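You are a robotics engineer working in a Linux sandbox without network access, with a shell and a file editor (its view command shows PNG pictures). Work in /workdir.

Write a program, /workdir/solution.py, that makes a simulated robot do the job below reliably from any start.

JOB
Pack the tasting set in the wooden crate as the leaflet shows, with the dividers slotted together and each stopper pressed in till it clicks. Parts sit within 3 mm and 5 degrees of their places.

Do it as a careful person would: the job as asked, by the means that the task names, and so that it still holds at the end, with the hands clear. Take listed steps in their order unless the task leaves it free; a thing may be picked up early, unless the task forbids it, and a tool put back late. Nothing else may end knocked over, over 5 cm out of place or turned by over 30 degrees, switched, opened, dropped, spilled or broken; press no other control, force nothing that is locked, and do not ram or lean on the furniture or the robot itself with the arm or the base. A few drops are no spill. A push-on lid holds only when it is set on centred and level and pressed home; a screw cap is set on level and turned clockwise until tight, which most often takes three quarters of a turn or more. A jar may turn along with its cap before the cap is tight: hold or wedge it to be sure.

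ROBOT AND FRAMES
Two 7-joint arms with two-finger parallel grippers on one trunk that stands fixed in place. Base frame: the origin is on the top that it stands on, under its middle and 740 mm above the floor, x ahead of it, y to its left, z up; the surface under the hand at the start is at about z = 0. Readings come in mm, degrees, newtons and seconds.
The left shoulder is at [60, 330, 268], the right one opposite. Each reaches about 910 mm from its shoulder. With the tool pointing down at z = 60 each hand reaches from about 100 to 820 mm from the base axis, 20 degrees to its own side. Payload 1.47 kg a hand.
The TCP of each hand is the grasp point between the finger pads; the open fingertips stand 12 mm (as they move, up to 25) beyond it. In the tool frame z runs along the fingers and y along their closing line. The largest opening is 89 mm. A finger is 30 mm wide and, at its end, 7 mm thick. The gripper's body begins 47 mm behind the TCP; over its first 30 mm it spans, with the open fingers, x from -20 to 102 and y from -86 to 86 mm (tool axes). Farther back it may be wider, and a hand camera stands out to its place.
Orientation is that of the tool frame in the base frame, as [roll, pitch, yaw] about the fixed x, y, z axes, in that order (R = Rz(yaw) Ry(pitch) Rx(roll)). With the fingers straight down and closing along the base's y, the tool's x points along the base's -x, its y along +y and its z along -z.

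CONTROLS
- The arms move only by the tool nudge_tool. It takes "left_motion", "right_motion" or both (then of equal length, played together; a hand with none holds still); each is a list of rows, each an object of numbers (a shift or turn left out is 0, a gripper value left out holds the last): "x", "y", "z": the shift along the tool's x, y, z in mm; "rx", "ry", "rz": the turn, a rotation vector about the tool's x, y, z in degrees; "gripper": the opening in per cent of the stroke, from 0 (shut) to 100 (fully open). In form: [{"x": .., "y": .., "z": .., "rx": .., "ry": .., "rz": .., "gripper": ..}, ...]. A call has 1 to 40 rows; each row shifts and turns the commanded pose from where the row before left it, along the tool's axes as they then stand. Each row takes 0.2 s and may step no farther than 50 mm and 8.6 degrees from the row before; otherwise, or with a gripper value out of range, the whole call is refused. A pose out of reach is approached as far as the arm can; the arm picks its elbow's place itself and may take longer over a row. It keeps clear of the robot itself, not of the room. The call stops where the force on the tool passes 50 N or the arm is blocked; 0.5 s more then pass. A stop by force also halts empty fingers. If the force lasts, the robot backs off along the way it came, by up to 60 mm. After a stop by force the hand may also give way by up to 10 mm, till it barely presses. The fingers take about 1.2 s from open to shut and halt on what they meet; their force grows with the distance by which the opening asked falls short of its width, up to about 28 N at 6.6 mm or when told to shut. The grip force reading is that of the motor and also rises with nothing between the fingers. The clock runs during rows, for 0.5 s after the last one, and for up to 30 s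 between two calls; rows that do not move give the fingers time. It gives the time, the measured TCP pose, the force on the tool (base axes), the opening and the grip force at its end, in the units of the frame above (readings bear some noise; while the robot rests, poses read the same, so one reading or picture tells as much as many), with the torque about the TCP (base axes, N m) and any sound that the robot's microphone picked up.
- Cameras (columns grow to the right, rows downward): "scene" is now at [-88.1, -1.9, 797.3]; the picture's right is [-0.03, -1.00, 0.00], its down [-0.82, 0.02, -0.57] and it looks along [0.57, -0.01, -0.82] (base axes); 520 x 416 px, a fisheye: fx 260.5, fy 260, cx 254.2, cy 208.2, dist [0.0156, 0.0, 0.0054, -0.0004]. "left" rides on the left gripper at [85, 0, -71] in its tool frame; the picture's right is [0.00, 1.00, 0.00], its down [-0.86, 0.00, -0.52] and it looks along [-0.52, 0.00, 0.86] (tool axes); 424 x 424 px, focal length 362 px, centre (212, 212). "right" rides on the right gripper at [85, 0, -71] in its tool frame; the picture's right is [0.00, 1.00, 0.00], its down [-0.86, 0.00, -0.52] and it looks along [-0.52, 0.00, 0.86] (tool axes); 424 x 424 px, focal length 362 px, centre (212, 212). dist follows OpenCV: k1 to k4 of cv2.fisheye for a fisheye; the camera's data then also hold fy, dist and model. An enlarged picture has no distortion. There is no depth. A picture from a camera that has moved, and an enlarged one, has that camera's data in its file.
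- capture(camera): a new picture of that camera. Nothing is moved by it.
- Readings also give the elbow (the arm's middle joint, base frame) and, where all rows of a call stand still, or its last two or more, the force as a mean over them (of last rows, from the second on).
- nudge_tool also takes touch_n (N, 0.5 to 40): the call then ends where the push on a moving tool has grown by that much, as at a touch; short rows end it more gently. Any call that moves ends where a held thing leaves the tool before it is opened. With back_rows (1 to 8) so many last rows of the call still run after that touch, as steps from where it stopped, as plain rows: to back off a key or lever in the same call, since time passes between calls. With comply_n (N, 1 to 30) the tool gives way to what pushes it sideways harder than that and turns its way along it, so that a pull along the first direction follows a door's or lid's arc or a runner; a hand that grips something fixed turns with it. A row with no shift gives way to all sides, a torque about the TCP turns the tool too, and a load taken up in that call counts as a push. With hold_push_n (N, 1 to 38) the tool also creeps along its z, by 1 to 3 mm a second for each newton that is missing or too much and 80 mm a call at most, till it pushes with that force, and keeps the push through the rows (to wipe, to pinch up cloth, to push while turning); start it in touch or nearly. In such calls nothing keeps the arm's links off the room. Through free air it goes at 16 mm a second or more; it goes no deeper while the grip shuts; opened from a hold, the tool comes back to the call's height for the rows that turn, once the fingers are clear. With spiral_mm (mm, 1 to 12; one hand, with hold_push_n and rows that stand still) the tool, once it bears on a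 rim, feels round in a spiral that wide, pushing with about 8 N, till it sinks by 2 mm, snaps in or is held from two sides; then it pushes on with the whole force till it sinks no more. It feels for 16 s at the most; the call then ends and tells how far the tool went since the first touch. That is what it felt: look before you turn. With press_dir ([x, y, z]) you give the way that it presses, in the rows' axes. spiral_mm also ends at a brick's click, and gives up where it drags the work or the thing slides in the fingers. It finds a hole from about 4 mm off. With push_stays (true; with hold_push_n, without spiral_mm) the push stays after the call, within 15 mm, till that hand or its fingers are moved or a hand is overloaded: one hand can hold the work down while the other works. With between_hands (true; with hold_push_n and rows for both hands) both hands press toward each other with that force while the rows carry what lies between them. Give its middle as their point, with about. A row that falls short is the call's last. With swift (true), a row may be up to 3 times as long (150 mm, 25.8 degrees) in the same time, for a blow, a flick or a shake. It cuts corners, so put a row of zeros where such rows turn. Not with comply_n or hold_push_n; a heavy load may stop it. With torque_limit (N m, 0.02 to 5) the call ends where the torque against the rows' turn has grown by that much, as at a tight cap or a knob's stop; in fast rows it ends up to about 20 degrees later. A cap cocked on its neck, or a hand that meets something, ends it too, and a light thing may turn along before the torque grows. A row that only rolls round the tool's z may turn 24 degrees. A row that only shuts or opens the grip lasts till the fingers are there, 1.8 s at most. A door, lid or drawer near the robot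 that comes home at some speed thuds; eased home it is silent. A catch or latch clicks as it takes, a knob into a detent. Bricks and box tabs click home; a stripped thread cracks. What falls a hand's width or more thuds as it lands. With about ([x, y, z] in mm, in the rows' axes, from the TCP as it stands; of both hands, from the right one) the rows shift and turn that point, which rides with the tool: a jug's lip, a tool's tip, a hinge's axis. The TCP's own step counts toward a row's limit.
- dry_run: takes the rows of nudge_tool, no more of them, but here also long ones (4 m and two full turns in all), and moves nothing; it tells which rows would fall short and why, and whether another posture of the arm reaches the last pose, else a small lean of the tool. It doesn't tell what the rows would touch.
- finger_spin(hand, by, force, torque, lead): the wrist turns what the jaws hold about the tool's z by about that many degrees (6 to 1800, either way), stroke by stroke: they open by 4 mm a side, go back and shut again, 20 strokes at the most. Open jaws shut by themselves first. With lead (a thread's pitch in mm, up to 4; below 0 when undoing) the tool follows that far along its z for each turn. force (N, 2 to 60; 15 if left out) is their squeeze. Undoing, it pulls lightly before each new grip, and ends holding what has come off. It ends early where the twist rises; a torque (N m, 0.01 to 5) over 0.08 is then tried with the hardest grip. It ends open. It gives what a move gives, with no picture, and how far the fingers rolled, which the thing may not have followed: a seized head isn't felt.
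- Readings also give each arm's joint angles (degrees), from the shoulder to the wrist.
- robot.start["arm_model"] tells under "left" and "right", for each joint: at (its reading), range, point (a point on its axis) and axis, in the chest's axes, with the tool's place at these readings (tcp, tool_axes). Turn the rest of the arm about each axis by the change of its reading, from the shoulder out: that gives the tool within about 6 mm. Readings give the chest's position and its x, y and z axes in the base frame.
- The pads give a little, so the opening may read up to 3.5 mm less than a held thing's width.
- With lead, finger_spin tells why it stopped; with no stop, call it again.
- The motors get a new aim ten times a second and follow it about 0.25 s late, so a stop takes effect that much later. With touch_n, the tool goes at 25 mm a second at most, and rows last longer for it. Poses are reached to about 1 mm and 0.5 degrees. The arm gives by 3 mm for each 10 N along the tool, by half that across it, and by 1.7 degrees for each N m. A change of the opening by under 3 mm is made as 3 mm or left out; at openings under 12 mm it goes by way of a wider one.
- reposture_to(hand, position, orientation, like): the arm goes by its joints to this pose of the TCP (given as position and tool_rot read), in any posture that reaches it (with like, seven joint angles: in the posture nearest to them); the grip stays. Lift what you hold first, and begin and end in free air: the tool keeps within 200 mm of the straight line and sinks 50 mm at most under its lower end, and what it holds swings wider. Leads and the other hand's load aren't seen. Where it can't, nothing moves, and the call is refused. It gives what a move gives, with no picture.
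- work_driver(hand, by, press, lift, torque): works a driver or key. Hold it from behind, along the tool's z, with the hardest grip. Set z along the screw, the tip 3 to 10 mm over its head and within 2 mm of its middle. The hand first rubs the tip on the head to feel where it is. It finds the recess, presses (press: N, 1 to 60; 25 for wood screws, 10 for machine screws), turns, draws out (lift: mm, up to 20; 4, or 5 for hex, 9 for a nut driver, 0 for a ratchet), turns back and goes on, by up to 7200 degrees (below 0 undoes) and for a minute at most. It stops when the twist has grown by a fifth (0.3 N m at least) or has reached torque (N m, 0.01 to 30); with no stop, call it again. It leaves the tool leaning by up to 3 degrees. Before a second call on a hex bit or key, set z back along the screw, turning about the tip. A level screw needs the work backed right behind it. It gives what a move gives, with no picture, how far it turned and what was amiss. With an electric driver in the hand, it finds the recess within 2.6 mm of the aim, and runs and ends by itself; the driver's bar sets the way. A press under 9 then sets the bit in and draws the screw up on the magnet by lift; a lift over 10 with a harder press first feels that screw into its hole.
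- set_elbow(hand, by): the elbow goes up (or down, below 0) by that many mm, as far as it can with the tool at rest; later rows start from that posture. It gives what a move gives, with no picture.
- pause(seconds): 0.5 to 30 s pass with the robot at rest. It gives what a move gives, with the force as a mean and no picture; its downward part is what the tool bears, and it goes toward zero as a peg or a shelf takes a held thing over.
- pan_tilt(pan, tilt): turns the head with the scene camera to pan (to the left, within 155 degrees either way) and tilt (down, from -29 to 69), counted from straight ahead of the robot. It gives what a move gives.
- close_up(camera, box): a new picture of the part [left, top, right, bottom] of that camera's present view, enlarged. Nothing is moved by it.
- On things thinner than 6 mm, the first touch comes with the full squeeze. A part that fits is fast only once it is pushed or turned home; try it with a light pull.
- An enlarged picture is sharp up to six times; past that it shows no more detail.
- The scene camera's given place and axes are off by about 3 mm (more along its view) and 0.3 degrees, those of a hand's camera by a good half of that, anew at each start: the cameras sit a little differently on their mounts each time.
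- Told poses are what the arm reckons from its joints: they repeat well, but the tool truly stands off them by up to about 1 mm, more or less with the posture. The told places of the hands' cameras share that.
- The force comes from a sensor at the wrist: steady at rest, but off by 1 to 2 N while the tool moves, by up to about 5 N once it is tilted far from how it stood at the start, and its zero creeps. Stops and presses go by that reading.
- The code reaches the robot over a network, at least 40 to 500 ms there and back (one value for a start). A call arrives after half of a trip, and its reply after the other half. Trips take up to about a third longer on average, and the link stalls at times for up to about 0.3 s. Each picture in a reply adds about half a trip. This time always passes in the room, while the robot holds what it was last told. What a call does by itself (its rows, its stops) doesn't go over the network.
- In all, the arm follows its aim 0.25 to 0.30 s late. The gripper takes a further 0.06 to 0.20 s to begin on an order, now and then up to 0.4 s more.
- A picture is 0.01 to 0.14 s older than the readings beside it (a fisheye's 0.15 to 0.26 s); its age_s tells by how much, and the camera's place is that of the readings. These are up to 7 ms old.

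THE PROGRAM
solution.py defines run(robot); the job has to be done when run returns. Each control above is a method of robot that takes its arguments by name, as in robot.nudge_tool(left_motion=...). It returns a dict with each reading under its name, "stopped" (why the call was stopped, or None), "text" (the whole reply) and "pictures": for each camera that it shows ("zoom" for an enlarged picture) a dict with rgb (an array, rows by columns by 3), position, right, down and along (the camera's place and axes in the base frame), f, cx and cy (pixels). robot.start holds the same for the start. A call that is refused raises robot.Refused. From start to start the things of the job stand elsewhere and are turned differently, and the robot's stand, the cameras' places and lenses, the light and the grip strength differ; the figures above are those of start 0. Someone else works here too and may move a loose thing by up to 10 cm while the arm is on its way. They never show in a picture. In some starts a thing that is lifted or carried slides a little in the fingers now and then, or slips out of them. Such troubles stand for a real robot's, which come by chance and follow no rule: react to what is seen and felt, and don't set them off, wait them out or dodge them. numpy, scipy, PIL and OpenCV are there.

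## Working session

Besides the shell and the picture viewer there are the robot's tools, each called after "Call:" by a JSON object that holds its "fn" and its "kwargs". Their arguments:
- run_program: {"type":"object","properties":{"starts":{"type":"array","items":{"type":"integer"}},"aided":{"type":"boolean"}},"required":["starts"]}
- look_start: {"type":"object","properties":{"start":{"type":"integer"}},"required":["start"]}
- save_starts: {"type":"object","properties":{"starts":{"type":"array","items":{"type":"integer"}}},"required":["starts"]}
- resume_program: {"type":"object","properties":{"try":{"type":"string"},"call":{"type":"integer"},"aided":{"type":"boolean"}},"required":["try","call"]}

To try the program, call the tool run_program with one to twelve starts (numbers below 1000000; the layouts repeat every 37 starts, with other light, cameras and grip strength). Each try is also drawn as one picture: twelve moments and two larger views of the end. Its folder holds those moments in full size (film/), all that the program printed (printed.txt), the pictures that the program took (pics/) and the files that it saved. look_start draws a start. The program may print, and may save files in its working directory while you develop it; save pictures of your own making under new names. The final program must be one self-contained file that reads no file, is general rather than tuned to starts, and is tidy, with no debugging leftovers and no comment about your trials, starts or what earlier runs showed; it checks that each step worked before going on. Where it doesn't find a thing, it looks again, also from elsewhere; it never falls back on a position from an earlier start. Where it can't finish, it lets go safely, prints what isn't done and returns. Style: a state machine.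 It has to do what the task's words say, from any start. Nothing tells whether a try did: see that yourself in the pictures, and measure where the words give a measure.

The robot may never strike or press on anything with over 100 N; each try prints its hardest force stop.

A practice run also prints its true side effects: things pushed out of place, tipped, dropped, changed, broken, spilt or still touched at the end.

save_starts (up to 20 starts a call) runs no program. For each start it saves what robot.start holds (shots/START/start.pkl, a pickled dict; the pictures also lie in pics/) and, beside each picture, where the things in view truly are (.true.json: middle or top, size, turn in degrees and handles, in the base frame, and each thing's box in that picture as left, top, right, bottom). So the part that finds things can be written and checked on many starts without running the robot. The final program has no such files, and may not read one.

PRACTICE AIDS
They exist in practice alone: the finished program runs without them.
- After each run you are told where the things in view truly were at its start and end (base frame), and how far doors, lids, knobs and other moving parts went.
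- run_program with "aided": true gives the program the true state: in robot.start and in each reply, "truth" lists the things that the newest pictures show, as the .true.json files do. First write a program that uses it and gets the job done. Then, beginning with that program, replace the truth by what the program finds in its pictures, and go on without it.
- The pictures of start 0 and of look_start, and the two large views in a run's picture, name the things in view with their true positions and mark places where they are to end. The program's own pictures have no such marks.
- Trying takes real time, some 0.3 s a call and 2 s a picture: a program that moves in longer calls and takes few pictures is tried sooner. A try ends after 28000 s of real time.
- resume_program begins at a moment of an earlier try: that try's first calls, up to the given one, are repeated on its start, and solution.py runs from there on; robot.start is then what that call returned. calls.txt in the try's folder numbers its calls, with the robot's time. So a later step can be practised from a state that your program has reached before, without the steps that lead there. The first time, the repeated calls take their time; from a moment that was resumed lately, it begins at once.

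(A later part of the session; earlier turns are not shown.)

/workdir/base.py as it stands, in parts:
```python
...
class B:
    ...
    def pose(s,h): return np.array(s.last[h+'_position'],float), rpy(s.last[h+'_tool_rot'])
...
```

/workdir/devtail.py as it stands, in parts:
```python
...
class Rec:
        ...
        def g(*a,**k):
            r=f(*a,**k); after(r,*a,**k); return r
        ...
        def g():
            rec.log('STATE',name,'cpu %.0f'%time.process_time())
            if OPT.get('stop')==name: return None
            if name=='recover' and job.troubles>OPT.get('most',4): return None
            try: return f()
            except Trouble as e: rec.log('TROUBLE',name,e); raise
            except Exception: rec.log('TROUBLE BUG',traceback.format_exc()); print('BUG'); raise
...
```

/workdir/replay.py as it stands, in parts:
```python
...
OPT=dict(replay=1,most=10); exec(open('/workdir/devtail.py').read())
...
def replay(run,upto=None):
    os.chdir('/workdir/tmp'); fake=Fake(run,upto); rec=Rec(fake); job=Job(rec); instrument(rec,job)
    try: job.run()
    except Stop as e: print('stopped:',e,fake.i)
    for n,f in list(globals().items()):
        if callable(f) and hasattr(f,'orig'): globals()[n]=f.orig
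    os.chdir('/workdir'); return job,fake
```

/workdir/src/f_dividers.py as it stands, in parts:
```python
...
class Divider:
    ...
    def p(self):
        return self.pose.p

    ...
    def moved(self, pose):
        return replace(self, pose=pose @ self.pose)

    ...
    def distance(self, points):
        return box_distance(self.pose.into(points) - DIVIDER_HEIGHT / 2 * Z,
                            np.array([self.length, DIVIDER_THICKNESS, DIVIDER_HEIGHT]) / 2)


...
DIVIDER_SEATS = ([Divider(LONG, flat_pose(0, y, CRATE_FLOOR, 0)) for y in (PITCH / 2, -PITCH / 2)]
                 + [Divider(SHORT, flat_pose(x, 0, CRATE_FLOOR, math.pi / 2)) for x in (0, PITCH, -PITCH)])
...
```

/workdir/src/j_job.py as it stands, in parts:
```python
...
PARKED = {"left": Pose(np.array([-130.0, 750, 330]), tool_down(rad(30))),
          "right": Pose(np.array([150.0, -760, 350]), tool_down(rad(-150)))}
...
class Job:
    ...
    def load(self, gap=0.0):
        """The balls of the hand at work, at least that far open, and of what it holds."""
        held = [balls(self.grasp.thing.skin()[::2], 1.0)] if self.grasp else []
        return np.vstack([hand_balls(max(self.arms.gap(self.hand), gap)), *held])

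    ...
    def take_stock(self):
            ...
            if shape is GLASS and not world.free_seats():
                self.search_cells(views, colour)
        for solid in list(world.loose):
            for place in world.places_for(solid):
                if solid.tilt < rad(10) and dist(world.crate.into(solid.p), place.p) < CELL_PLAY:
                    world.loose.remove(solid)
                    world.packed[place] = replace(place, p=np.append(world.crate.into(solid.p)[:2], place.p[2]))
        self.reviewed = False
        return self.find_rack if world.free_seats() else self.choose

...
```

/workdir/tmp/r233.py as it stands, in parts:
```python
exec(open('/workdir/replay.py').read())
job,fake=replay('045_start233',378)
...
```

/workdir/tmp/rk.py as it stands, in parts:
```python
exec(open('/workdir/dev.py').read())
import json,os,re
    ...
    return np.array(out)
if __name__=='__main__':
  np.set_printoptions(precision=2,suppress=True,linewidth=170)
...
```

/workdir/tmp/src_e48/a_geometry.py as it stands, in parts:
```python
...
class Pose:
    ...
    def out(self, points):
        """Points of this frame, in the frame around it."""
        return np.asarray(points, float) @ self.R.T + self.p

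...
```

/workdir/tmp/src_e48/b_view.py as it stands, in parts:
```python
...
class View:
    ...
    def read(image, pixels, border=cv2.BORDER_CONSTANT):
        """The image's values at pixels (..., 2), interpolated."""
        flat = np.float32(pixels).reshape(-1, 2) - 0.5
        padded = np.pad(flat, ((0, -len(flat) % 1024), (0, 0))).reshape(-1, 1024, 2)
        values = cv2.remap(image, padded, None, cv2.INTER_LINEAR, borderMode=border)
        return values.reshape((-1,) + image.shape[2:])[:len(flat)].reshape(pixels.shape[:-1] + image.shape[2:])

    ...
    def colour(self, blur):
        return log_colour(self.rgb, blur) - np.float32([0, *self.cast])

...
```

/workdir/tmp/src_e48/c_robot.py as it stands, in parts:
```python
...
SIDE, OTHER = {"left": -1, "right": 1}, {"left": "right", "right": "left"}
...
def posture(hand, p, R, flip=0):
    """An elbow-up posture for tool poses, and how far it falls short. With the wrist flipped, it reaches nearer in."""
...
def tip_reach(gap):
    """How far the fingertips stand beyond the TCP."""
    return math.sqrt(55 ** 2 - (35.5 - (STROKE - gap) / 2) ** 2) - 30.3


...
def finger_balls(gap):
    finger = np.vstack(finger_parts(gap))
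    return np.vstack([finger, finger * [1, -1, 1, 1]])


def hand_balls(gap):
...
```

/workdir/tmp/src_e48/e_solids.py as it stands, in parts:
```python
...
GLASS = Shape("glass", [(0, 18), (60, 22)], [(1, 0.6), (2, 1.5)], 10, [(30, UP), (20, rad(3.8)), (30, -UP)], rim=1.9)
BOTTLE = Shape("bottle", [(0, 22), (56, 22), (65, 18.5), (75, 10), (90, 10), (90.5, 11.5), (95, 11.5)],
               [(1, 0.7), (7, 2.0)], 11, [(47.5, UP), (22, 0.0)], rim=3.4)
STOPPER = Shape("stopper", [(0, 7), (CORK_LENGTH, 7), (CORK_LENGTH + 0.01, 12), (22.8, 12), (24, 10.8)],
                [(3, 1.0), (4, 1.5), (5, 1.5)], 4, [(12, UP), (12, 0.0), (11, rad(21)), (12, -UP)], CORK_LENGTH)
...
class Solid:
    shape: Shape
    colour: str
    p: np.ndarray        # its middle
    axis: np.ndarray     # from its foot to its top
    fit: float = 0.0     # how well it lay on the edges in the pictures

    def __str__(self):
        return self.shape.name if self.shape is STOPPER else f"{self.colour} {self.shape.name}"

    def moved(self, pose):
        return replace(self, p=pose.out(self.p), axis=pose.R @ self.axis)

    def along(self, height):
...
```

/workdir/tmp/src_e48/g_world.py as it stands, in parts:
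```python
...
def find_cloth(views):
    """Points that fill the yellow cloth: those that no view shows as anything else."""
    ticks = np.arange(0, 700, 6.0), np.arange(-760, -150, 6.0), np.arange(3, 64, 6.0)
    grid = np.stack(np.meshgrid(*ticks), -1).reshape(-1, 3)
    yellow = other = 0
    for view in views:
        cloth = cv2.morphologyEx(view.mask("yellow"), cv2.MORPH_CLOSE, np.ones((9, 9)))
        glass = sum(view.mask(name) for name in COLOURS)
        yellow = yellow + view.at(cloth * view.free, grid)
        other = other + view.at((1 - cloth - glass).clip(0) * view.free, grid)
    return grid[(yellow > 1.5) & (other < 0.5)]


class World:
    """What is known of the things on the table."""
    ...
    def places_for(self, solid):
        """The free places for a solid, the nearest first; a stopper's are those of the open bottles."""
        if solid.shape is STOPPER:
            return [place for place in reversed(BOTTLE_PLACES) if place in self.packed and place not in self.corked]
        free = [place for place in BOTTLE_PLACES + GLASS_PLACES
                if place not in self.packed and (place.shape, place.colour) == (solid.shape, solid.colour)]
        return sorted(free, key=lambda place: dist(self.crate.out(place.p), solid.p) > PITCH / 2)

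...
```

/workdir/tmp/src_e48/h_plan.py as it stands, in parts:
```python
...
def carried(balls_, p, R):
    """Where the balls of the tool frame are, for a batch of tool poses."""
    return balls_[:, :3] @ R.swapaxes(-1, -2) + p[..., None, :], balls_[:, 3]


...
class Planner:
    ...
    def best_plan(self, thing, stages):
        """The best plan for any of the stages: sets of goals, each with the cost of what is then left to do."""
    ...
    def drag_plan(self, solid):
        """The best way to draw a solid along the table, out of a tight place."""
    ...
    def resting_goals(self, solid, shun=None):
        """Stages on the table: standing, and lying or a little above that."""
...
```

View /workdir/tmp/m.png

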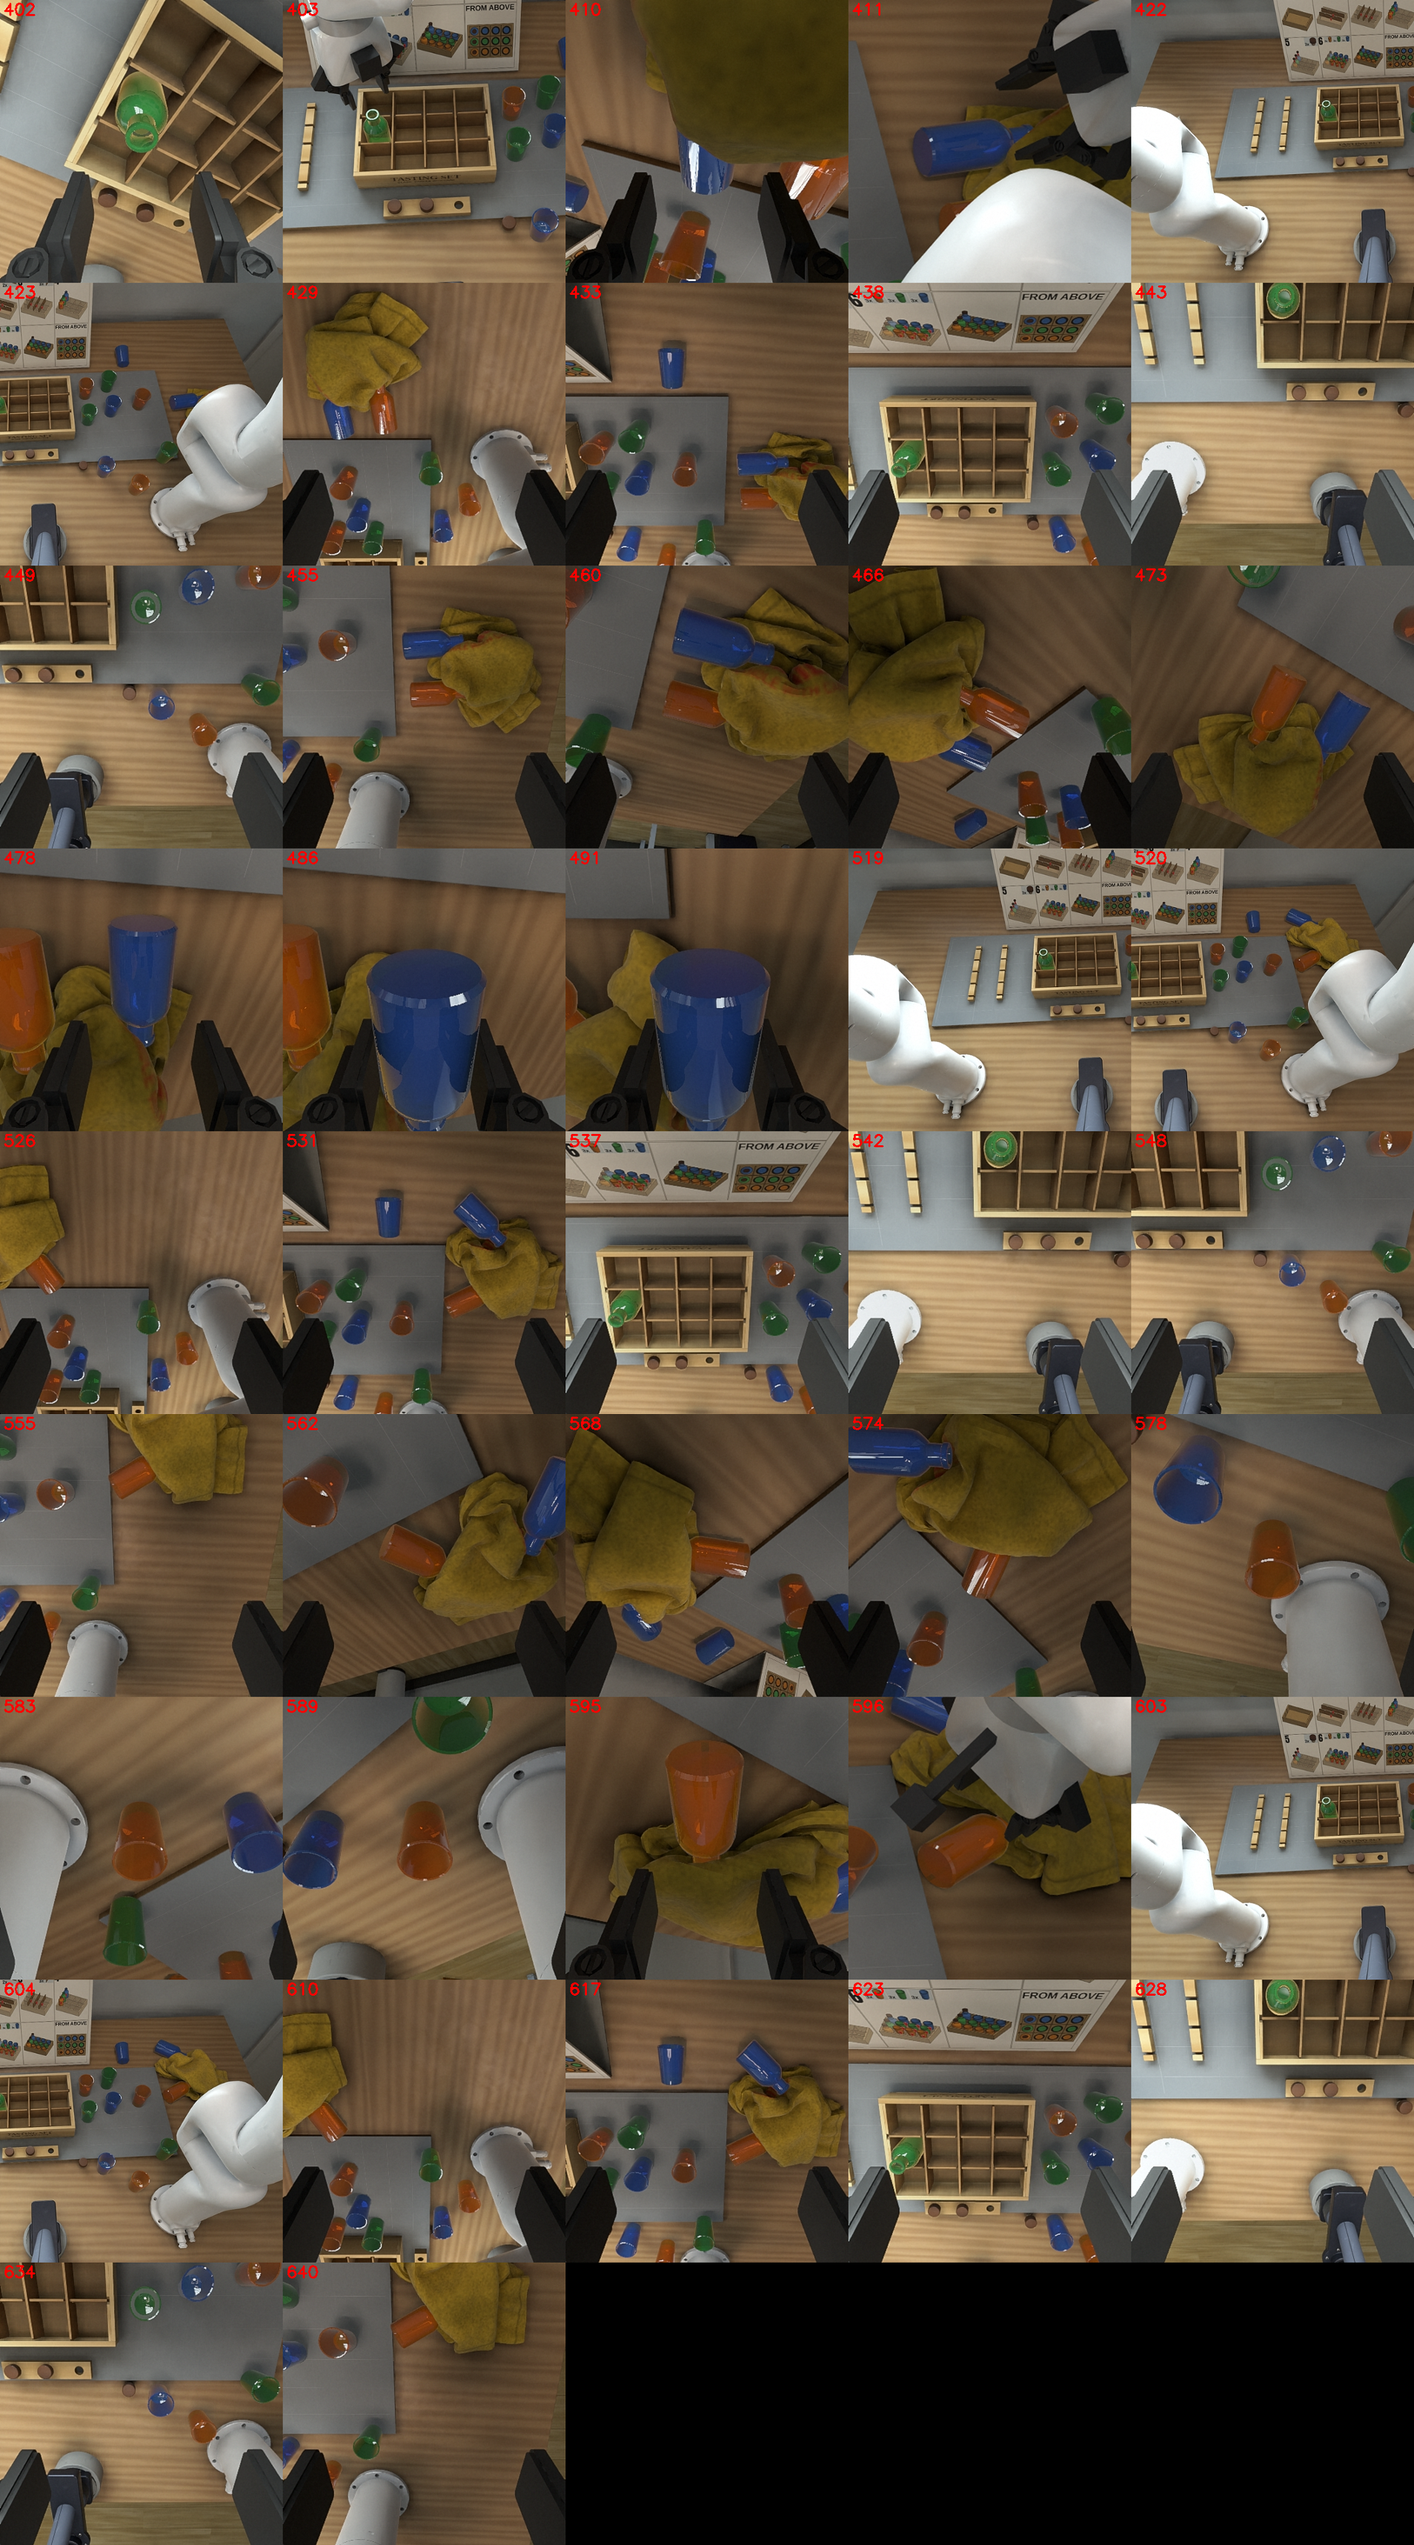

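```bash
cd /workdir && python3 - <<'EOF'
import glob,json
seen=set()
for f in sorted(glob.glob('shots/*/pics/*scene*.true.json')):
    d=json.load(open(f)); L=d if isinstance(d,list) else d.get('things',d)
    s=f.split('/')[1]
    if int(s) in (7,10,11,18,25,32,36):
        for t in L:
            if 'tee' in t['name'] or 'bottle' in t['name']: print(s,{k:v for k,v in t.items() if k in('name','centre','size','tilt','top')})
EOF
grep -n "^BOTTLE\|^GLASS" -A3 src/e_solids.py; grep -n "def hand_balls" -B22 -A22 src/c_robot.py
cat > tmp/grab.py <<'EOF'
exec(open('/workdir/replay.py').read())
run=sys.argv[1]
OPT['stop']='find_rack'
job,fake=replay(run)
W=job.world
pickle.dump(dict(world=W.__dict__,views=job.views,readings={k:v for k,v in job.arms.readings.items() if k!='pictures'}),open('/workdir/tmp/w_%s.pkl'%run,'wb'))
EOF
ls runs | awk -F_start '{l=$2%37; if (l==7||l==10||l==11||l==18||l==25||l==32||l==36) print l, $0}' | sort -n | awk '$2>"036"' | tr '\n' ';'
```

```text
10 {'name': 'blue bottle', 'centre': [327.0, -394.0, 27.0], 'size': [44.0, 44.0, 95.0], 'tilt': 84}
10 {'name': 'green bottle', 'centre': [394.0, -284.0, 57.0], 'size': [44.0, 44.0, 95.0], 'tilt': 0}
10 {'name': 'orange bottle', 'centre': [220.0, -284.0, 57.0], 'size': [44.0, 44.0, 95.0], 'tilt': 0}
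11 {'name': 'blue bottle', 'centre': [374.0, -443.0, 25.0], 'size': [44.0, 44.0, 95.0], 'tilt': 86}
11 {'name': 'green bottle', 'centre': [441.0, -366.0, 57.0], 'size': [44.0, 44.0, 95.0], 'tilt': 0}
11 {'name': 'orange bottle', 'centre': [298.0, -447.0, 26.0], 'size': [44.0, 44.0, 95.0], 'tilt': 86}
18 {'name': 'blue bottle', 'centre': [326.0, -432.0, 29.0], 'size': [44.0, 44.0, 95.0], 'tilt': 81}
18 {'name': 'green bottle', 'centre': [465.0, -444.0, 22.0], 'size': [44.0, 44.0, 95.0], 'tilt': 90}
18 {'name': 'orange bottle', 'centre': [186.0, -436.0, 22.0], 'size': [44.0, 44.0, 95.0], 'tilt': 90}
25 {'name': 'blue bottle', 'centre': [386.0, -395.0, 27.0], 'size': [44.0, 44.0, 95.0], 'tilt': 84}
25 {'name': 'green bottle', 'centre': [503.0, -212.0, 57.0], 'size': [44.0, 44.0, 95.0], 'tilt': 0}
25 {'name': 'orange bottle', 'centre': [249.0, -375.0, 22.0], 'size': [44.0, 44.0, 95.0], 'tilt': 90}
32 {'name': 'blue bottle', 'centre': [406.0, -449.0, 23.0], 'size': [44.0, 44.0, 95.0], 'tilt': 89}
32 {'name': 'green bottle', 'centre': [494.0, -428.0, 22.0], 'size': [44.0, 44.0, 95.0], 'tilt': 90}
36 {'name': 'blue bottle', 'centre': [377.0, -348.0, 26.0], 'size': [44.0, 44.0, 95.0], 'tilt': 85}
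36 {'name': 'green bottle', 'centre': [492.0, -240.0, 57.0], 'size': [44.0, 44.0, 95.0], 'tilt': 0}
36 {'name': 'orange bottle', 'centre': [270.0, -234.0, 57.0], 'size': [44.0, 44.0, 95.0], 'tilt': 0}
7 {'name': 'blue bottle', 'centre': [411.0, -350.0, 24.0], 'size': [44.0, 44.0, 95.0], 'tilt': 88}
7 {'name': 'green bottle', 'centre': [494.0, -254.0, 57.0], 'size': [44.0, 44.0, 95.0], 'tilt': 0}
7 {'name': 'orange bottle', 'centre': [206.0, -340.0, 22.0], 'size': [44.0, 44.0, 95.0], 'tilt': 90}
48:GLASS = Shape("glass", [(0, 18), (60, 22)], [(1, 0.6), (2, 1.5)], 10, [(30, UP), (20, rad(3.8)), (30, -UP)], rim=1.9)
49:BOTTLE = Shape("bottle", [(0, 22), (56, 22), (65, 18.5), (75, 10), (90, 10), (90.5, 11.5), (95, 11.5)],
50-               [(1, 0.7), (7, 2.0)], 11, [(47.5, UP), (22, 0.0)], rim=3.4)
51-STOPPER = Shape("stopper", [(0, 7), (CORK_LENGTH, 7), (CORK_LENGTH + 0.01, 12), (22.8, 12), (24, 10.8)],
52-                [(3, 1.0), (4, 1.5), (5, 1.5)], 4, [(12, UP), (12, 0.0), (11, rad(21)), (12, -UP)], CORK_LENGTH)
91-    return grid[face]
92-
93-
94-def balls(points, radius=0.0):
95-    return np.column_stack([points, np.broadcast_to(radius, len(points))])
96-
97-
98-def finger_parts(gap):
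99-    """The convex parts of one finger, each as balls (x, y, z, radius) in the tool frame."""
100-    y, tip = gap / 2, tip_reach(gap)
101-    elbow = [np.interp(gap, [0, 44, STROKE], v) for v in ([46, 64, 79], [-45, -53, -70])]
102-    link = [(x, *yz) for yz in np.linspace((y + 11, tip - 46), elbow, 7) for x in (-4, 4)]
103-    return [balls(box_points((-15.5, 15.5), (y, y + 7), (tip - 43, tip), 8)),
104-            balls(box_points((-9, 9), (y + 7, y + 13.5), (tip - 43, tip - 10), 9)),
105-            balls(link, 7.5)]
106-
107-
108-def finger_balls(gap):
109-    finger = np.vstack(finger_parts(gap))
110-    return np.vstack([finger, finger * [1, -1, 1, 1]])
111-
112-
113:def hand_balls(gap):
114-    body = [(x * w, y, z, 10) for z, w in ((-57, 13), (-80, 17), (-105, 21), (-135, 24))
115-            for x in (-1, 1) for y in (-41, -20, 0, 20, 41)]
116-    back = [(-41, y, z, 11) for y in (-9, 9) for z in (-93, -112)]
117-    camera = [(96, 0, -84, 20), (75, 0, -101, 8), (55, 0, -114, 8)]
118-    wrist = [(0, 0, z, 44) for z in (-170, -205, -245)] + [(0, y, -172, 13) for y in (-48, 48)]
119-    return np.vstack([finger_balls(gap), body, back, camera, wrist])
120-
121-
122-def arm_balls(hand, q):
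123-    """Balls along the forearm and wrist for postures (..., 7)."""
124-    places = forward(hand, q)[2]
125-    elbow, wrist, flange = places[..., 3, :], places[..., 4, :], places[..., 6, :]
126-    centres = np.stack([elbow + t * (wrist - elbow) for t in (0, 0.3, 0.55, 0.8, 1)] + [(wrist + flange) / 2], -2)
127-    return centres, np.array([85, 80, 75, 70, 65, 50.0])
128-
129-
130-def hide_robot(view, joints, tools, gaps, own=None):
131-    """Mark what the arms, the fingers and the head's mast hide in a view."""
132-    around = unit(box_points((-1, 1), (-1, 1), (-1, 1), 1))
133-
134-    def capsule(a, b, radius):
135-        for t in np.linspace(0, 1, 5)[:-1]:
7 037_start118;7 041_start192;7 045_start229;7 049_start266;10 040_start195;10 045_start232;10 051_start269;11 040_start196;11 045_start233;11 051_start270;18 038_start166;18 046_start240;25 038_start173;25 039_start210;25 043_start247;32 039_start180;32 043_start217;32 044_start217;32 048_start254;36 039_start184;36 043_start221;36 048_start258;
```

```bash
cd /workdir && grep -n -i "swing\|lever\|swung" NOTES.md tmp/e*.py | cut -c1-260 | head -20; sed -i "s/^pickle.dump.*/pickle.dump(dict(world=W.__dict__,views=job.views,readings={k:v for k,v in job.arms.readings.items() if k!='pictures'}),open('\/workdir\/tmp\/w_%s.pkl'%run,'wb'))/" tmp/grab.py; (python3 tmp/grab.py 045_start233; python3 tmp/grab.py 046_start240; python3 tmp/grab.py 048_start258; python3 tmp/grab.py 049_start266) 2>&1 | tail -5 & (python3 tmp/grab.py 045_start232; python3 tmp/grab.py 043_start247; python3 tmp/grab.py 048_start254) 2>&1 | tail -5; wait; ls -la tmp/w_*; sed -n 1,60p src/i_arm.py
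```

```text
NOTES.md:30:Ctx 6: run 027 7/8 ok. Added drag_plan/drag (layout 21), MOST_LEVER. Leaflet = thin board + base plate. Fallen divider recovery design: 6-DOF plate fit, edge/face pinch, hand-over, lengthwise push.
tmp/e1.py:46:    swing''','''    swing''',
tmp/e1.py:47:'''swing, (3.0, 1.5, 0.7), floor)''','''swing, (3.0, 1.5, 0.7), hidden_below(ground, solid.p))''',
tmp/e1.py:59:            for shift, swing, lead in (([5 * unit(y[2] * y - Z), 0.4 * x], rad(2) * y, 0.04), ([2 * x, 2 * z], rad(10) * y, 0.1)):
tmp/e1.py:60:                seen, value = fit_solid(views, solid, shift, swing, (4.0, 2.0, 0.7), pivot=pads)
tmp/e1.py:63:            for shift, swing, lead in ((5 * unit(y[2] * y - Z), [], 0.06), ([2 * x, 2 * z], rad(10) * y, 0.2)):
tmp/e1.py:64:                seen, value = fit_solid(views, solid, shift, swing, (4.0, 2.0, 0.7), pivot=pads)
tmp/e10.py:19:'''if grasp.lever * math.sin(thing.tilt) < 33]''','''
tmp/e10.py:20:                       if grasp.lever * max(math.sin(end.tilt) for end in (thing, goals[0])) < 27]''',
tmp/e11.py:6:MOST_LEVER = {GLASS: 27.0, BOTTLE: 12.0, STOPPER: 12.0}     # held farther beside its middle, it may swing in the fingers
tmp/e11.py:16:                       if grasp.lever * max(math.sin(end.tilt) for end in (thing, goals[0])) < 27]''',
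tmp/e11.py:18:                       if grasp.lever * max(math.sin(end.tilt) for end in (thing, goals[0])) < MOST_LEVER[thing.shape]]''',
tmp/e13.py:5:    lever: float = 0.0  # from the thing's middle to the pads
tmp/e13.py:14:    lever: float = 0.0  # from the thing's middle to the pads
tmp/e14.py:55:def fit_fallen(views, divider, shift, swing, sizes=(2.5, 1.5, 0.8)):
tmp/e14.py:56:    """Fit a divider in any pose. It may shift by about each row of shift and swing by about each row of swing."""
tmp/e14.py:58:        return divider.middle + rows[:, :len(shift)] @ shift, turn(rows[:, len(shift):] @ swing) @ divider.pose.R
tmp/e14.py:59:    row = np.zeros(len(shift) + len(swing))
tmp/e15.py:18:sub('h','''    lever: float = 0.0  # from the thing's middle to the pads
tmp/e15.py:20:''','''    lever: float = 0.0  # from the thing's middle to the pads
Not done: long divider not seated, long divider not seated, short divider not seated, short divider not seated, short divider not seated, orange bottle not packed, green bottle not packed, blue bottle not packed, orange glass not packed, orange glass not packed, orange glass not packed, green glass not packed, green glass not packed, green glass not packed, blue glass not packed, blue glass not packed, blue glass not packed, stopper of the orange bottle not clicked in, stopper of the green bottle not clicked in, stopper of the blue bottle not clicked in
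stopped: diverged at 96: nudge_tool was pause 96
Trouble in state take_stock: the arm falls short
stopped: diverged at 100: dry_run was close_up 100
stopped: diverged at 64: nudge_tool was pause 64
Not done: long divider not seated, long divider not seated, short divider not seated, short divider not seated, short divider not seated, orange bottle not packed, green bottle not packed, blue bottle not packed, orange glass not packed, orange glass not packed, orange glass not packed, green glass not packed, green glass not packed, green glass not packed, blue glass not packed, blue glass not packed, blue glass not packed, stopper of the orange bottle not clicked in, stopper of the green bottle not clicked in, stopper of the blue bottle not clicked in
Trouble in state take_stock: the arm falls short
stopped: diverged at 98: dry_run was close_up 98
Not done: long divider not seated, long divider not seated, short divider not seated, short divider not seated, short divider not seated, orange bottle not packed, green bottle not packed, blue bottle not packed, orange glass not packed, orange glass not packed, orange glass not packed, green glass not packed, green glass not packed, green glass not packed, blue glass not packed, blue glass not packed, blue glass not packed, stopper of the orange bottle not clicked in, stopper of the green bottle not clicked in, stopper of the blue bottle not clicked in
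-rw-r--r-- 1 agent agent 22999880 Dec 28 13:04 tmp/w_043_start247.pkl
-rw-r--r-- 1 agent agent 26773955 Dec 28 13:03 tmp/w_045_start232.pkl
-rw-r--r-- 1 agent agent 11665532 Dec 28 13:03 tmp/w_045_start233.pkl
-rw-r--r-- 1 agent agent 23001405 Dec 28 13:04 tmp/w_046_start240.pkl
-rw-r--r-- 1 agent agent 23012259 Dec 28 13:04 tmp/w_048_start254.pkl
-rw-r--r-- 1 agent agent 22993363 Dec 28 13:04 tmp/w_048_start258.pkl
-rw-r--r-- 1 agent agent 26779478 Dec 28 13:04 tmp/w_049_start266.pkl

tmp/w_035_start101:
total 48
drwxr-xr-x  2 agent agent  4096 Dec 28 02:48 .
drwxr-xr-x 51 agent agent 12288 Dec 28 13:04 ..
-rw-r--r--  1 agent agent 25202 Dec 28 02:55 log.txt

tmp/w_035_start102:
total 44
drwxr-xr-x  2 agent agent  4096 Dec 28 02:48 .
drwxr-xr-x 51 agent agent 12288 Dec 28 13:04 ..
-rw-r--r--  1 agent agent 21690 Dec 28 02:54 log.txt

tmp/w_035_start103:
total 44
drwxr-xr-x  2 agent agent  4096 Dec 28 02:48 .
drwxr-xr-x 51 agent agent 12288 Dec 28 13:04 ..
-rw-r--r--  1 agent agent 22209 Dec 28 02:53 log.txt

tmp/w_035_start104:
total 48
drwxr-xr-x  2 agent agent  4096 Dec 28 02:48 .
drwxr-xr-x 51 agent agent 12288 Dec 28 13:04 ..
-rw-r--r--  1 agent agent 28588 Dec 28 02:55 log.txt

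tmp/w_035_start105:
total 32
drwxr-xr-x  2 agent agent  4096 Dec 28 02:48 .
drwxr-xr-x 51 agent agent 12288 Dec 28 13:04 ..
-rw-r--r--  1 agent agent 15786 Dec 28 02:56 log.txt

tmp/w_035_start107:
total 56
drwxr-xr-x  2 agent agent  4096 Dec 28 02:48 .
drwxr-xr-x 51 agent agent 12288 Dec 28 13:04 ..
-rw-r--r--  1 agent agent 40228 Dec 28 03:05 log.txt

tmp/w_035_start109:
total 48
drwxr-xr-x  2 agent agent  4096 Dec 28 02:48 .
drwxr-xr-x 51 agent agent 12288 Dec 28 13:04 ..
-rw-r--r--  1 agent agent 31511 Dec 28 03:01 log.txt

tmp/w_035_start95:
total 52
drwxr-xr-x  2 agent agent  4096 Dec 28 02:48 .
drwxr-xr-x 51 agent agent 12288 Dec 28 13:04 ..
-rw-r--r--  1 agent agent 29150 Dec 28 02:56 log.txt

tmp/w_037_start112:
total 44
drwxr-xr-x  2 agent agent  4096 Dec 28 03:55 .
drwxr-xr-x 51 agent agent 12288 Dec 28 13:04 ..
-rw-r--r--  1 agent agent 25252 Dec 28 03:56 log.txt

tmp/w_037_start117:
total 40
drwxr-xr-x  2 agent agent  4096 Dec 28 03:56 .
drwxr-xr-x 51 agent agent 12288 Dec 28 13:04 ..
-rw-r--r--  1 agent agent 23764 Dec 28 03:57 log.txt

tmp/w_037_start118:
total 48
drwxr-xr-x  2 agent agent  4096 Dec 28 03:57 .
drwxr-xr-x 51 agent agent 12288 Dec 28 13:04 ..
-rw-r--r--  1 agent agent 28807 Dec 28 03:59 log.txt

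tmp/w_037_start119:
total 40
drwxr-xr-x  2 agent agent  4096 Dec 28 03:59 .
drwxr-xr-x 51 agent agent 12288 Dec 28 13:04 ..
-rw-r--r--  1 agent agent 21540 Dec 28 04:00 log.txt

tmp/w_037_start126:
total 44
drwxr-xr-x  2 agent agent  4096 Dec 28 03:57 .
drwxr-xr-x 51 agent agent 12288 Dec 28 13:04 ..
-rw-r--r--  1 agent agent 24872 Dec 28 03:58 log.txt

tmp/w_037_start138:
total 48
drwxr-xr-x  2 agent agent  4096 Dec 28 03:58 .
drwxr-xr-x 51 agent agent 12288 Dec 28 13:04 ..
-rw-r--r--  1 agent agent 30462 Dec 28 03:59 log.txt

tmp/w_037_start142:
total 60
drwxr-xr-x  2 agent agent  4096 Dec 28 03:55 .
drwxr-xr-x 51 agent agent 12288 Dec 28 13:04 ..
-rw-r--r--  1 agent agent 41287 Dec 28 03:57 log.txt

tmp/w_037_start146:
total 48
drwxr-xr-x  2 agent agent  4096 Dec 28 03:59 .
drwxr-xr-x 51 agent agent 12288 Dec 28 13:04 ..
-rw-r--r--  1 agent agent 30006 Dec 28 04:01 log.txt


# ---------------------------------------------------------------- arms and cameras

class Trouble(Exception):
    """A step didn't go as planned."""


GIVE = 1.2      # N for each mm that the tool is sent into something firm


def as_step(change):
    return dict(zip(("x", "y", "z", "rx", "ry", "rz"), map(float, [*change.p, *np.degrees(rotvec(change.R))])))


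def snapped(start, pose):
    """The arm goes by whole steps of 1 mm and half a degree: the nearest to a pose that they lead to."""
    def whole(change, step):
        return np.where(np.abs(change) > 0.65 * step, np.round(change / step) * step, 0.0)
    return Pose(start.p + whole(pose.p - start.p, 1.0), turn(whole(rotvec(pose.R @ start.R.T), rad(0.5))) @ start.R)


def steps_along(start, poses, mm, degrees=8.0):
    """Rows that lead through the poses, with a rest at each sharp corner."""
    rows, direction = [], None
    for pose in poses:
        shift = pose.p - start.p
        if dist(shift) > 5:
            if direction is not None and unit(shift) @ direction < 0.7:
                rows += [{}, {}]
            direction = unit(shift)
        count = math.ceil(max(dist(shift) / mm, start.angle_to(pose) / rad(degrees)) - 1e-6)
        way = [start.towards(pose, part) for part in np.linspace(0, 1, count + 1)]
        rows += [as_step(a.inverse() @ b) for a, b in zip(way, way[1:])]
        start = pose
    return rows


class Arms:
    def __init__(self, robot):
        self.robot, self.readings = robot, robot.start

    def tool(self, hand):
        return Pose(np.array(self.readings[f"{hand}_position"], float),
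                    Rotation.from_euler("xyz", self.readings[f"{hand}_tool_rot"], degrees=True).as_matrix())

    def joints(self, hand):
        return np.radians(self.readings[f"{hand}_joint angles"])

    def gap(self, hand):
        return self.readings[f"{hand}_finger_gap"]

    def force(self, hand):
        return np.array(self.readings[f"{hand}_wrist_force"], float)

    def play(self, hand, rows, touch=None):
        """Run rows; tells whether a touch ended them."""
        for first in range(0, len(rows), 40):
            self.readings = self.robot.nudge_tool(**{f"{hand}_motion": rows[first:first + 40]},
                                                  **({"touch_n": touch} if touch else {}))
```

```bash
cd /workdir && cat > tmp/cp.py <<'EOF'
exec(open('/workdir/dev.py').read())
class FA(Arms):
    def __init__(s):
        s.readings={}
        for h in SIDE:
            q=posture(h,PARKED[h].p,PARKED[h].R)[0]
            s.readings.update({h+'_position':PARKED[h].p,h+'_tool_rot':Rotation.from_matrix(PARKED[h].R).as_euler('xyz',degrees=True),h+'_joint angles':np.degrees(q),h+'_finger_gap':88.})
def world_of(run):
    d=pickle.load(open('/workdir/tmp/w_%s.pkl'%run,'rb')); W=World(); W.__dict__.update(d['world']); W.seated=list(DIVIDER_SEATS); W.dividers=[]
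    W.loose=[replace(s,shape={'glass':GLASS,'bottle':BOTTLE,'stopper':STOPPER}[s.shape.name]) for s in W.loose]
    return W,d['views']
def hmap(C,W):
    xs=np.arange(round(C[:,0].min()/6)*6-30,C[:,0].max()+31,6.0)
    for y in np.arange(C[:,1].max()+60,C[:,1].max()-110,-6.0):
        row=''
        for x in xs:
            m=(np.abs(C[:,:2]-[x,y]).max(1)<3.1)
            b=[s for s in W.loose if s.shape is BOTTLE and s.distance(np.array([[x,y,24.]]))[0]<0]
            row+=('%x'%int(C[m,2].max()/10) if m.any() else b[0].colour[0].upper() if b else '.')
        print('%5d %s'%(y,row))
def report(W,only_near=True):
    P=Planner(W,FA())
    for s in W.loose:
        if s.shape is not BOTTLE or W.cloth.query(s.p)[0]>90: continue
        place=W.places_for(s)[0]; g=place.moved(W.crate); g=replace(g,p=g.p+Z)
        t=time.time(); p=P.best_plan(s,[(0,[g])]+P.resting_goals(s)); kind='direct' if p and p.put.target is g else 'rest'
        if p is None: p=P.drag_plan(s); kind='drag'
        if p is None: print('   ',s,s.p,'NO PLAN'); continue
        fb=carried(np.vstack([finger_balls(p.grasp.opening),finger_balls(p.grasp.width)]),p.pick.pose.p,p.pick.pose.R); hb=carried(hand_balls(p.grasp.opening),p.pick.pose.p,p.pick.pose.R)
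        pad=p.pick.pose.out((tip_reach(p.grasp.width)-11)*Z)
        print('   ',s,s.p,kind,p.hand,'cost %.0f'%p.cost,'grip at %.0f'%((pad-s.p)@s.axis+47.5),'z',p.pick.pose.R[:,2].round(2).tolist(),'way',p.pick.way.round(2).tolist(),'fingers %.1f hand %.1f'%((W.cloth.query(fb[0])[0]-fb[1]).min(),(W.cloth.query(hb[0])[0]-hb[1]).min()),'to',p.put.target.p,'%.0fs'%(time.time()-t))
RUNS='045_start233 045_start232 046_start240 043_start247 048_start254 048_start258 049_start266'.split()
if __name__=='__main__':
    for run in RUNS:
        W,V=world_of(run); print(run,int(run.split('start')[1])%37)
        C=find_cloth(V[:6]); W.cloth=cKDTree(C); print(len(C),C.min(0),C.max(0))
        if run in RUNS[:1]: hmap(C,W)
        report(W)
EOF
sed -i 's/np.arange(3, 64, 6.0)/np.arange(3, 112, 6.0)/' src/g_world.py; python3 tmp/cp.py
```

```text
045_start233 11
9138 [ 216. -622.    3.] [ 426. -430.  111.]
 -370 .......................................GGGGGGG
 -376 ........................................GGGGGG
 -382 .........................................GGGG.
 -388 ..............................................
 -394 ..................................B...........
 -400 ................OOOOOO......BBBBBBB...........
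 -406 ...............OOOOOOO......BBBBBBB...........
 -412 ...............OOOOOOO......BBBBBBB...........
 -418 ...............OOOOOOO......BBBBBBB...........
 -424 ...............OOOOOOOO.....BBBBBBB...........
 -430 ...............OOOOOOOO...45BBBBBBB...........
 -436 ...............OOOOOOO0110456BBBBBB...........
 -442 ...............OOOOOOO1322456BBBBBBB..........
 -448 ...............OOOOOOO033356bBBBBBBB..........
 -454 ...............OOOOOOO0354bab9BBBB0..000......
 -460 ................OOOOOO15ababbbBBBBB122210.....
 -466 ................OOOOO788bbbbbb94B04333220.....
 -472 .................OOOO99abbaaaa95B65544320.....
 -478 .................57899ba9999896677664432......
 -484 ...............017889bbbbba9988998865431......
 -490 ............0123678bbbbbbbbaabbaa9865321......
 -496 ...........13355665bbbbbbbbbbbbba9865321......
 -502 .........023455a86bbbbbbbbbbbbbba9865321......
 -508 .......01233499b88bbbbbbbbbbbbbb88765320......
 -514 .......01236789baabbbbbbbbbbbbbb55765320......
 -520 .......02356689bbbbbbbbbbbbbbbbb9256432.......
 -526 ........234568bbbbbbbbbbbbbbbbbb9836532.......
 -532 ........12356bbbbbbbbbbbbbbbbbbb9876543.......
 -538 .........235bbbbbbbbbbbbbbbbbbbba986543.......
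    blue bottle [ 374.3 -442.9   24.1] drag right cost 29 grip at 16 z [0.26, -0.03, -0.96] way [-0.26, 0.03, 0.96] fingers 3.9 hand 2.8 to [ 464.3 -442.9   24.1] 5s
    orange bottle [ 297.3 -446.5   24.5] drag right cost 10 grip at 16 z [-0.26, -0.06, -0.96] way [0.26, 0.06, 0.96] fingers 6.2 hand 5.3 to [ 254.  -421.5   24.5] 10s
045_start232 10
8833 [ 168. -574.    3.] [ 378. -382.  111.]
    blue bottle [ 326.3 -393.    25.6] rest right cost 26 grip at 37 z [-0.02, -0.31, -0.95] way [0.02, 0.31, 0.95] fingers 1.7 hand 1.7 to [ 470. -520.   23.] 4s
046_start240 18
9328 [ 216. -622.    3.] [ 420. -436.  111.]
    blue bottle [ 324.1 -434.    25.4] rest right cost 18 grip at 37 z [-0.01, -0.08, -1.0] way [0.0, 0.0, 1.0] fingers 4.1 hand 4.1 to [ 590. -475.   23.] 5s
    green bottle [ 464.1 -445.    21.5] rest right cost 14 grip at 44 z [0.01, -0.29, -0.96] way [0.0, 0.0, 1.0] fingers 11.0 hand 6.1 to [ 530. -475.   23.] 3s
    orange bottle [ 183.7 -437.1   21.1] rest right cost 28 grip at 44 z [0.17, 0.65, -0.74] way [0.0, 0.0, 1.0] fingers 19.9 hand 19.9 to [ 590.  -475.    48.5] 3s
043_start247 25
9029 [ 216. -574.    3.] [ 426. -382.  111.]
    blue bottle [ 387.3 -395.6   25. ] drag right cost 1 grip at 16 z [0.01, -0.12, -0.99] way [0.0, 0.0, 1.0] fingers 5.4 hand 5.4 to [ 477.3 -395.6   25. ] 6s
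    orange bottle [ 249.9 -375.2   20. ] rest right cost 24 grip at 44 z [-0.26, 0.04, -0.97] way [0.26, -0.04, 0.97] fingers 8.5 hand 8.5 to [ 530. -385.   23.] 7s
048_start254 32
9712 [ 216. -622.    3.] [ 420. -436.  111.]
    blue bottle [ 406.3 -450.9   22.4] drag right cost 20 grip at 16 z [-0.02, -0.31, -0.95] way [0.02, 0.31, 0.95] fingers 6.5 hand 6.5 to [ 356.3 -450.9   22.4] 6s
048_start258 36
8574 [ 216. -526.    3.] [ 426. -334.  111.]
    blue bottle [ 377.4 -348.7   24.2] drag right cost 9 grip at 16 z [0.01, -0.11, -0.99] way [0.0, 0.0, 1.0] fingers 2.8 hand 2.8 to [ 467.4 -348.7   24.2] 6s
049_start266 7
8861 [ 216. -520.    3.] [ 420. -334.  111.]
    blue bottle [ 409.8 -349.6   23.2] drag right cost 3 grip at 16 z [-0.0, -0.03, -1.0] way [0.0, 0.0, 1.0] fingers 3.0 hand 3.0 to [ 487.7 -394.6   23.2] 6s
    orange bottle [ 205.2 -339.5   21.5] rest right cost 31 grip at 44 z [0.06, 0.7, -0.72] way [0.0, 0.0, 1.0] fingers 8.1 hand 8.1 to [ 515.  -490.    48.5] 6s
```

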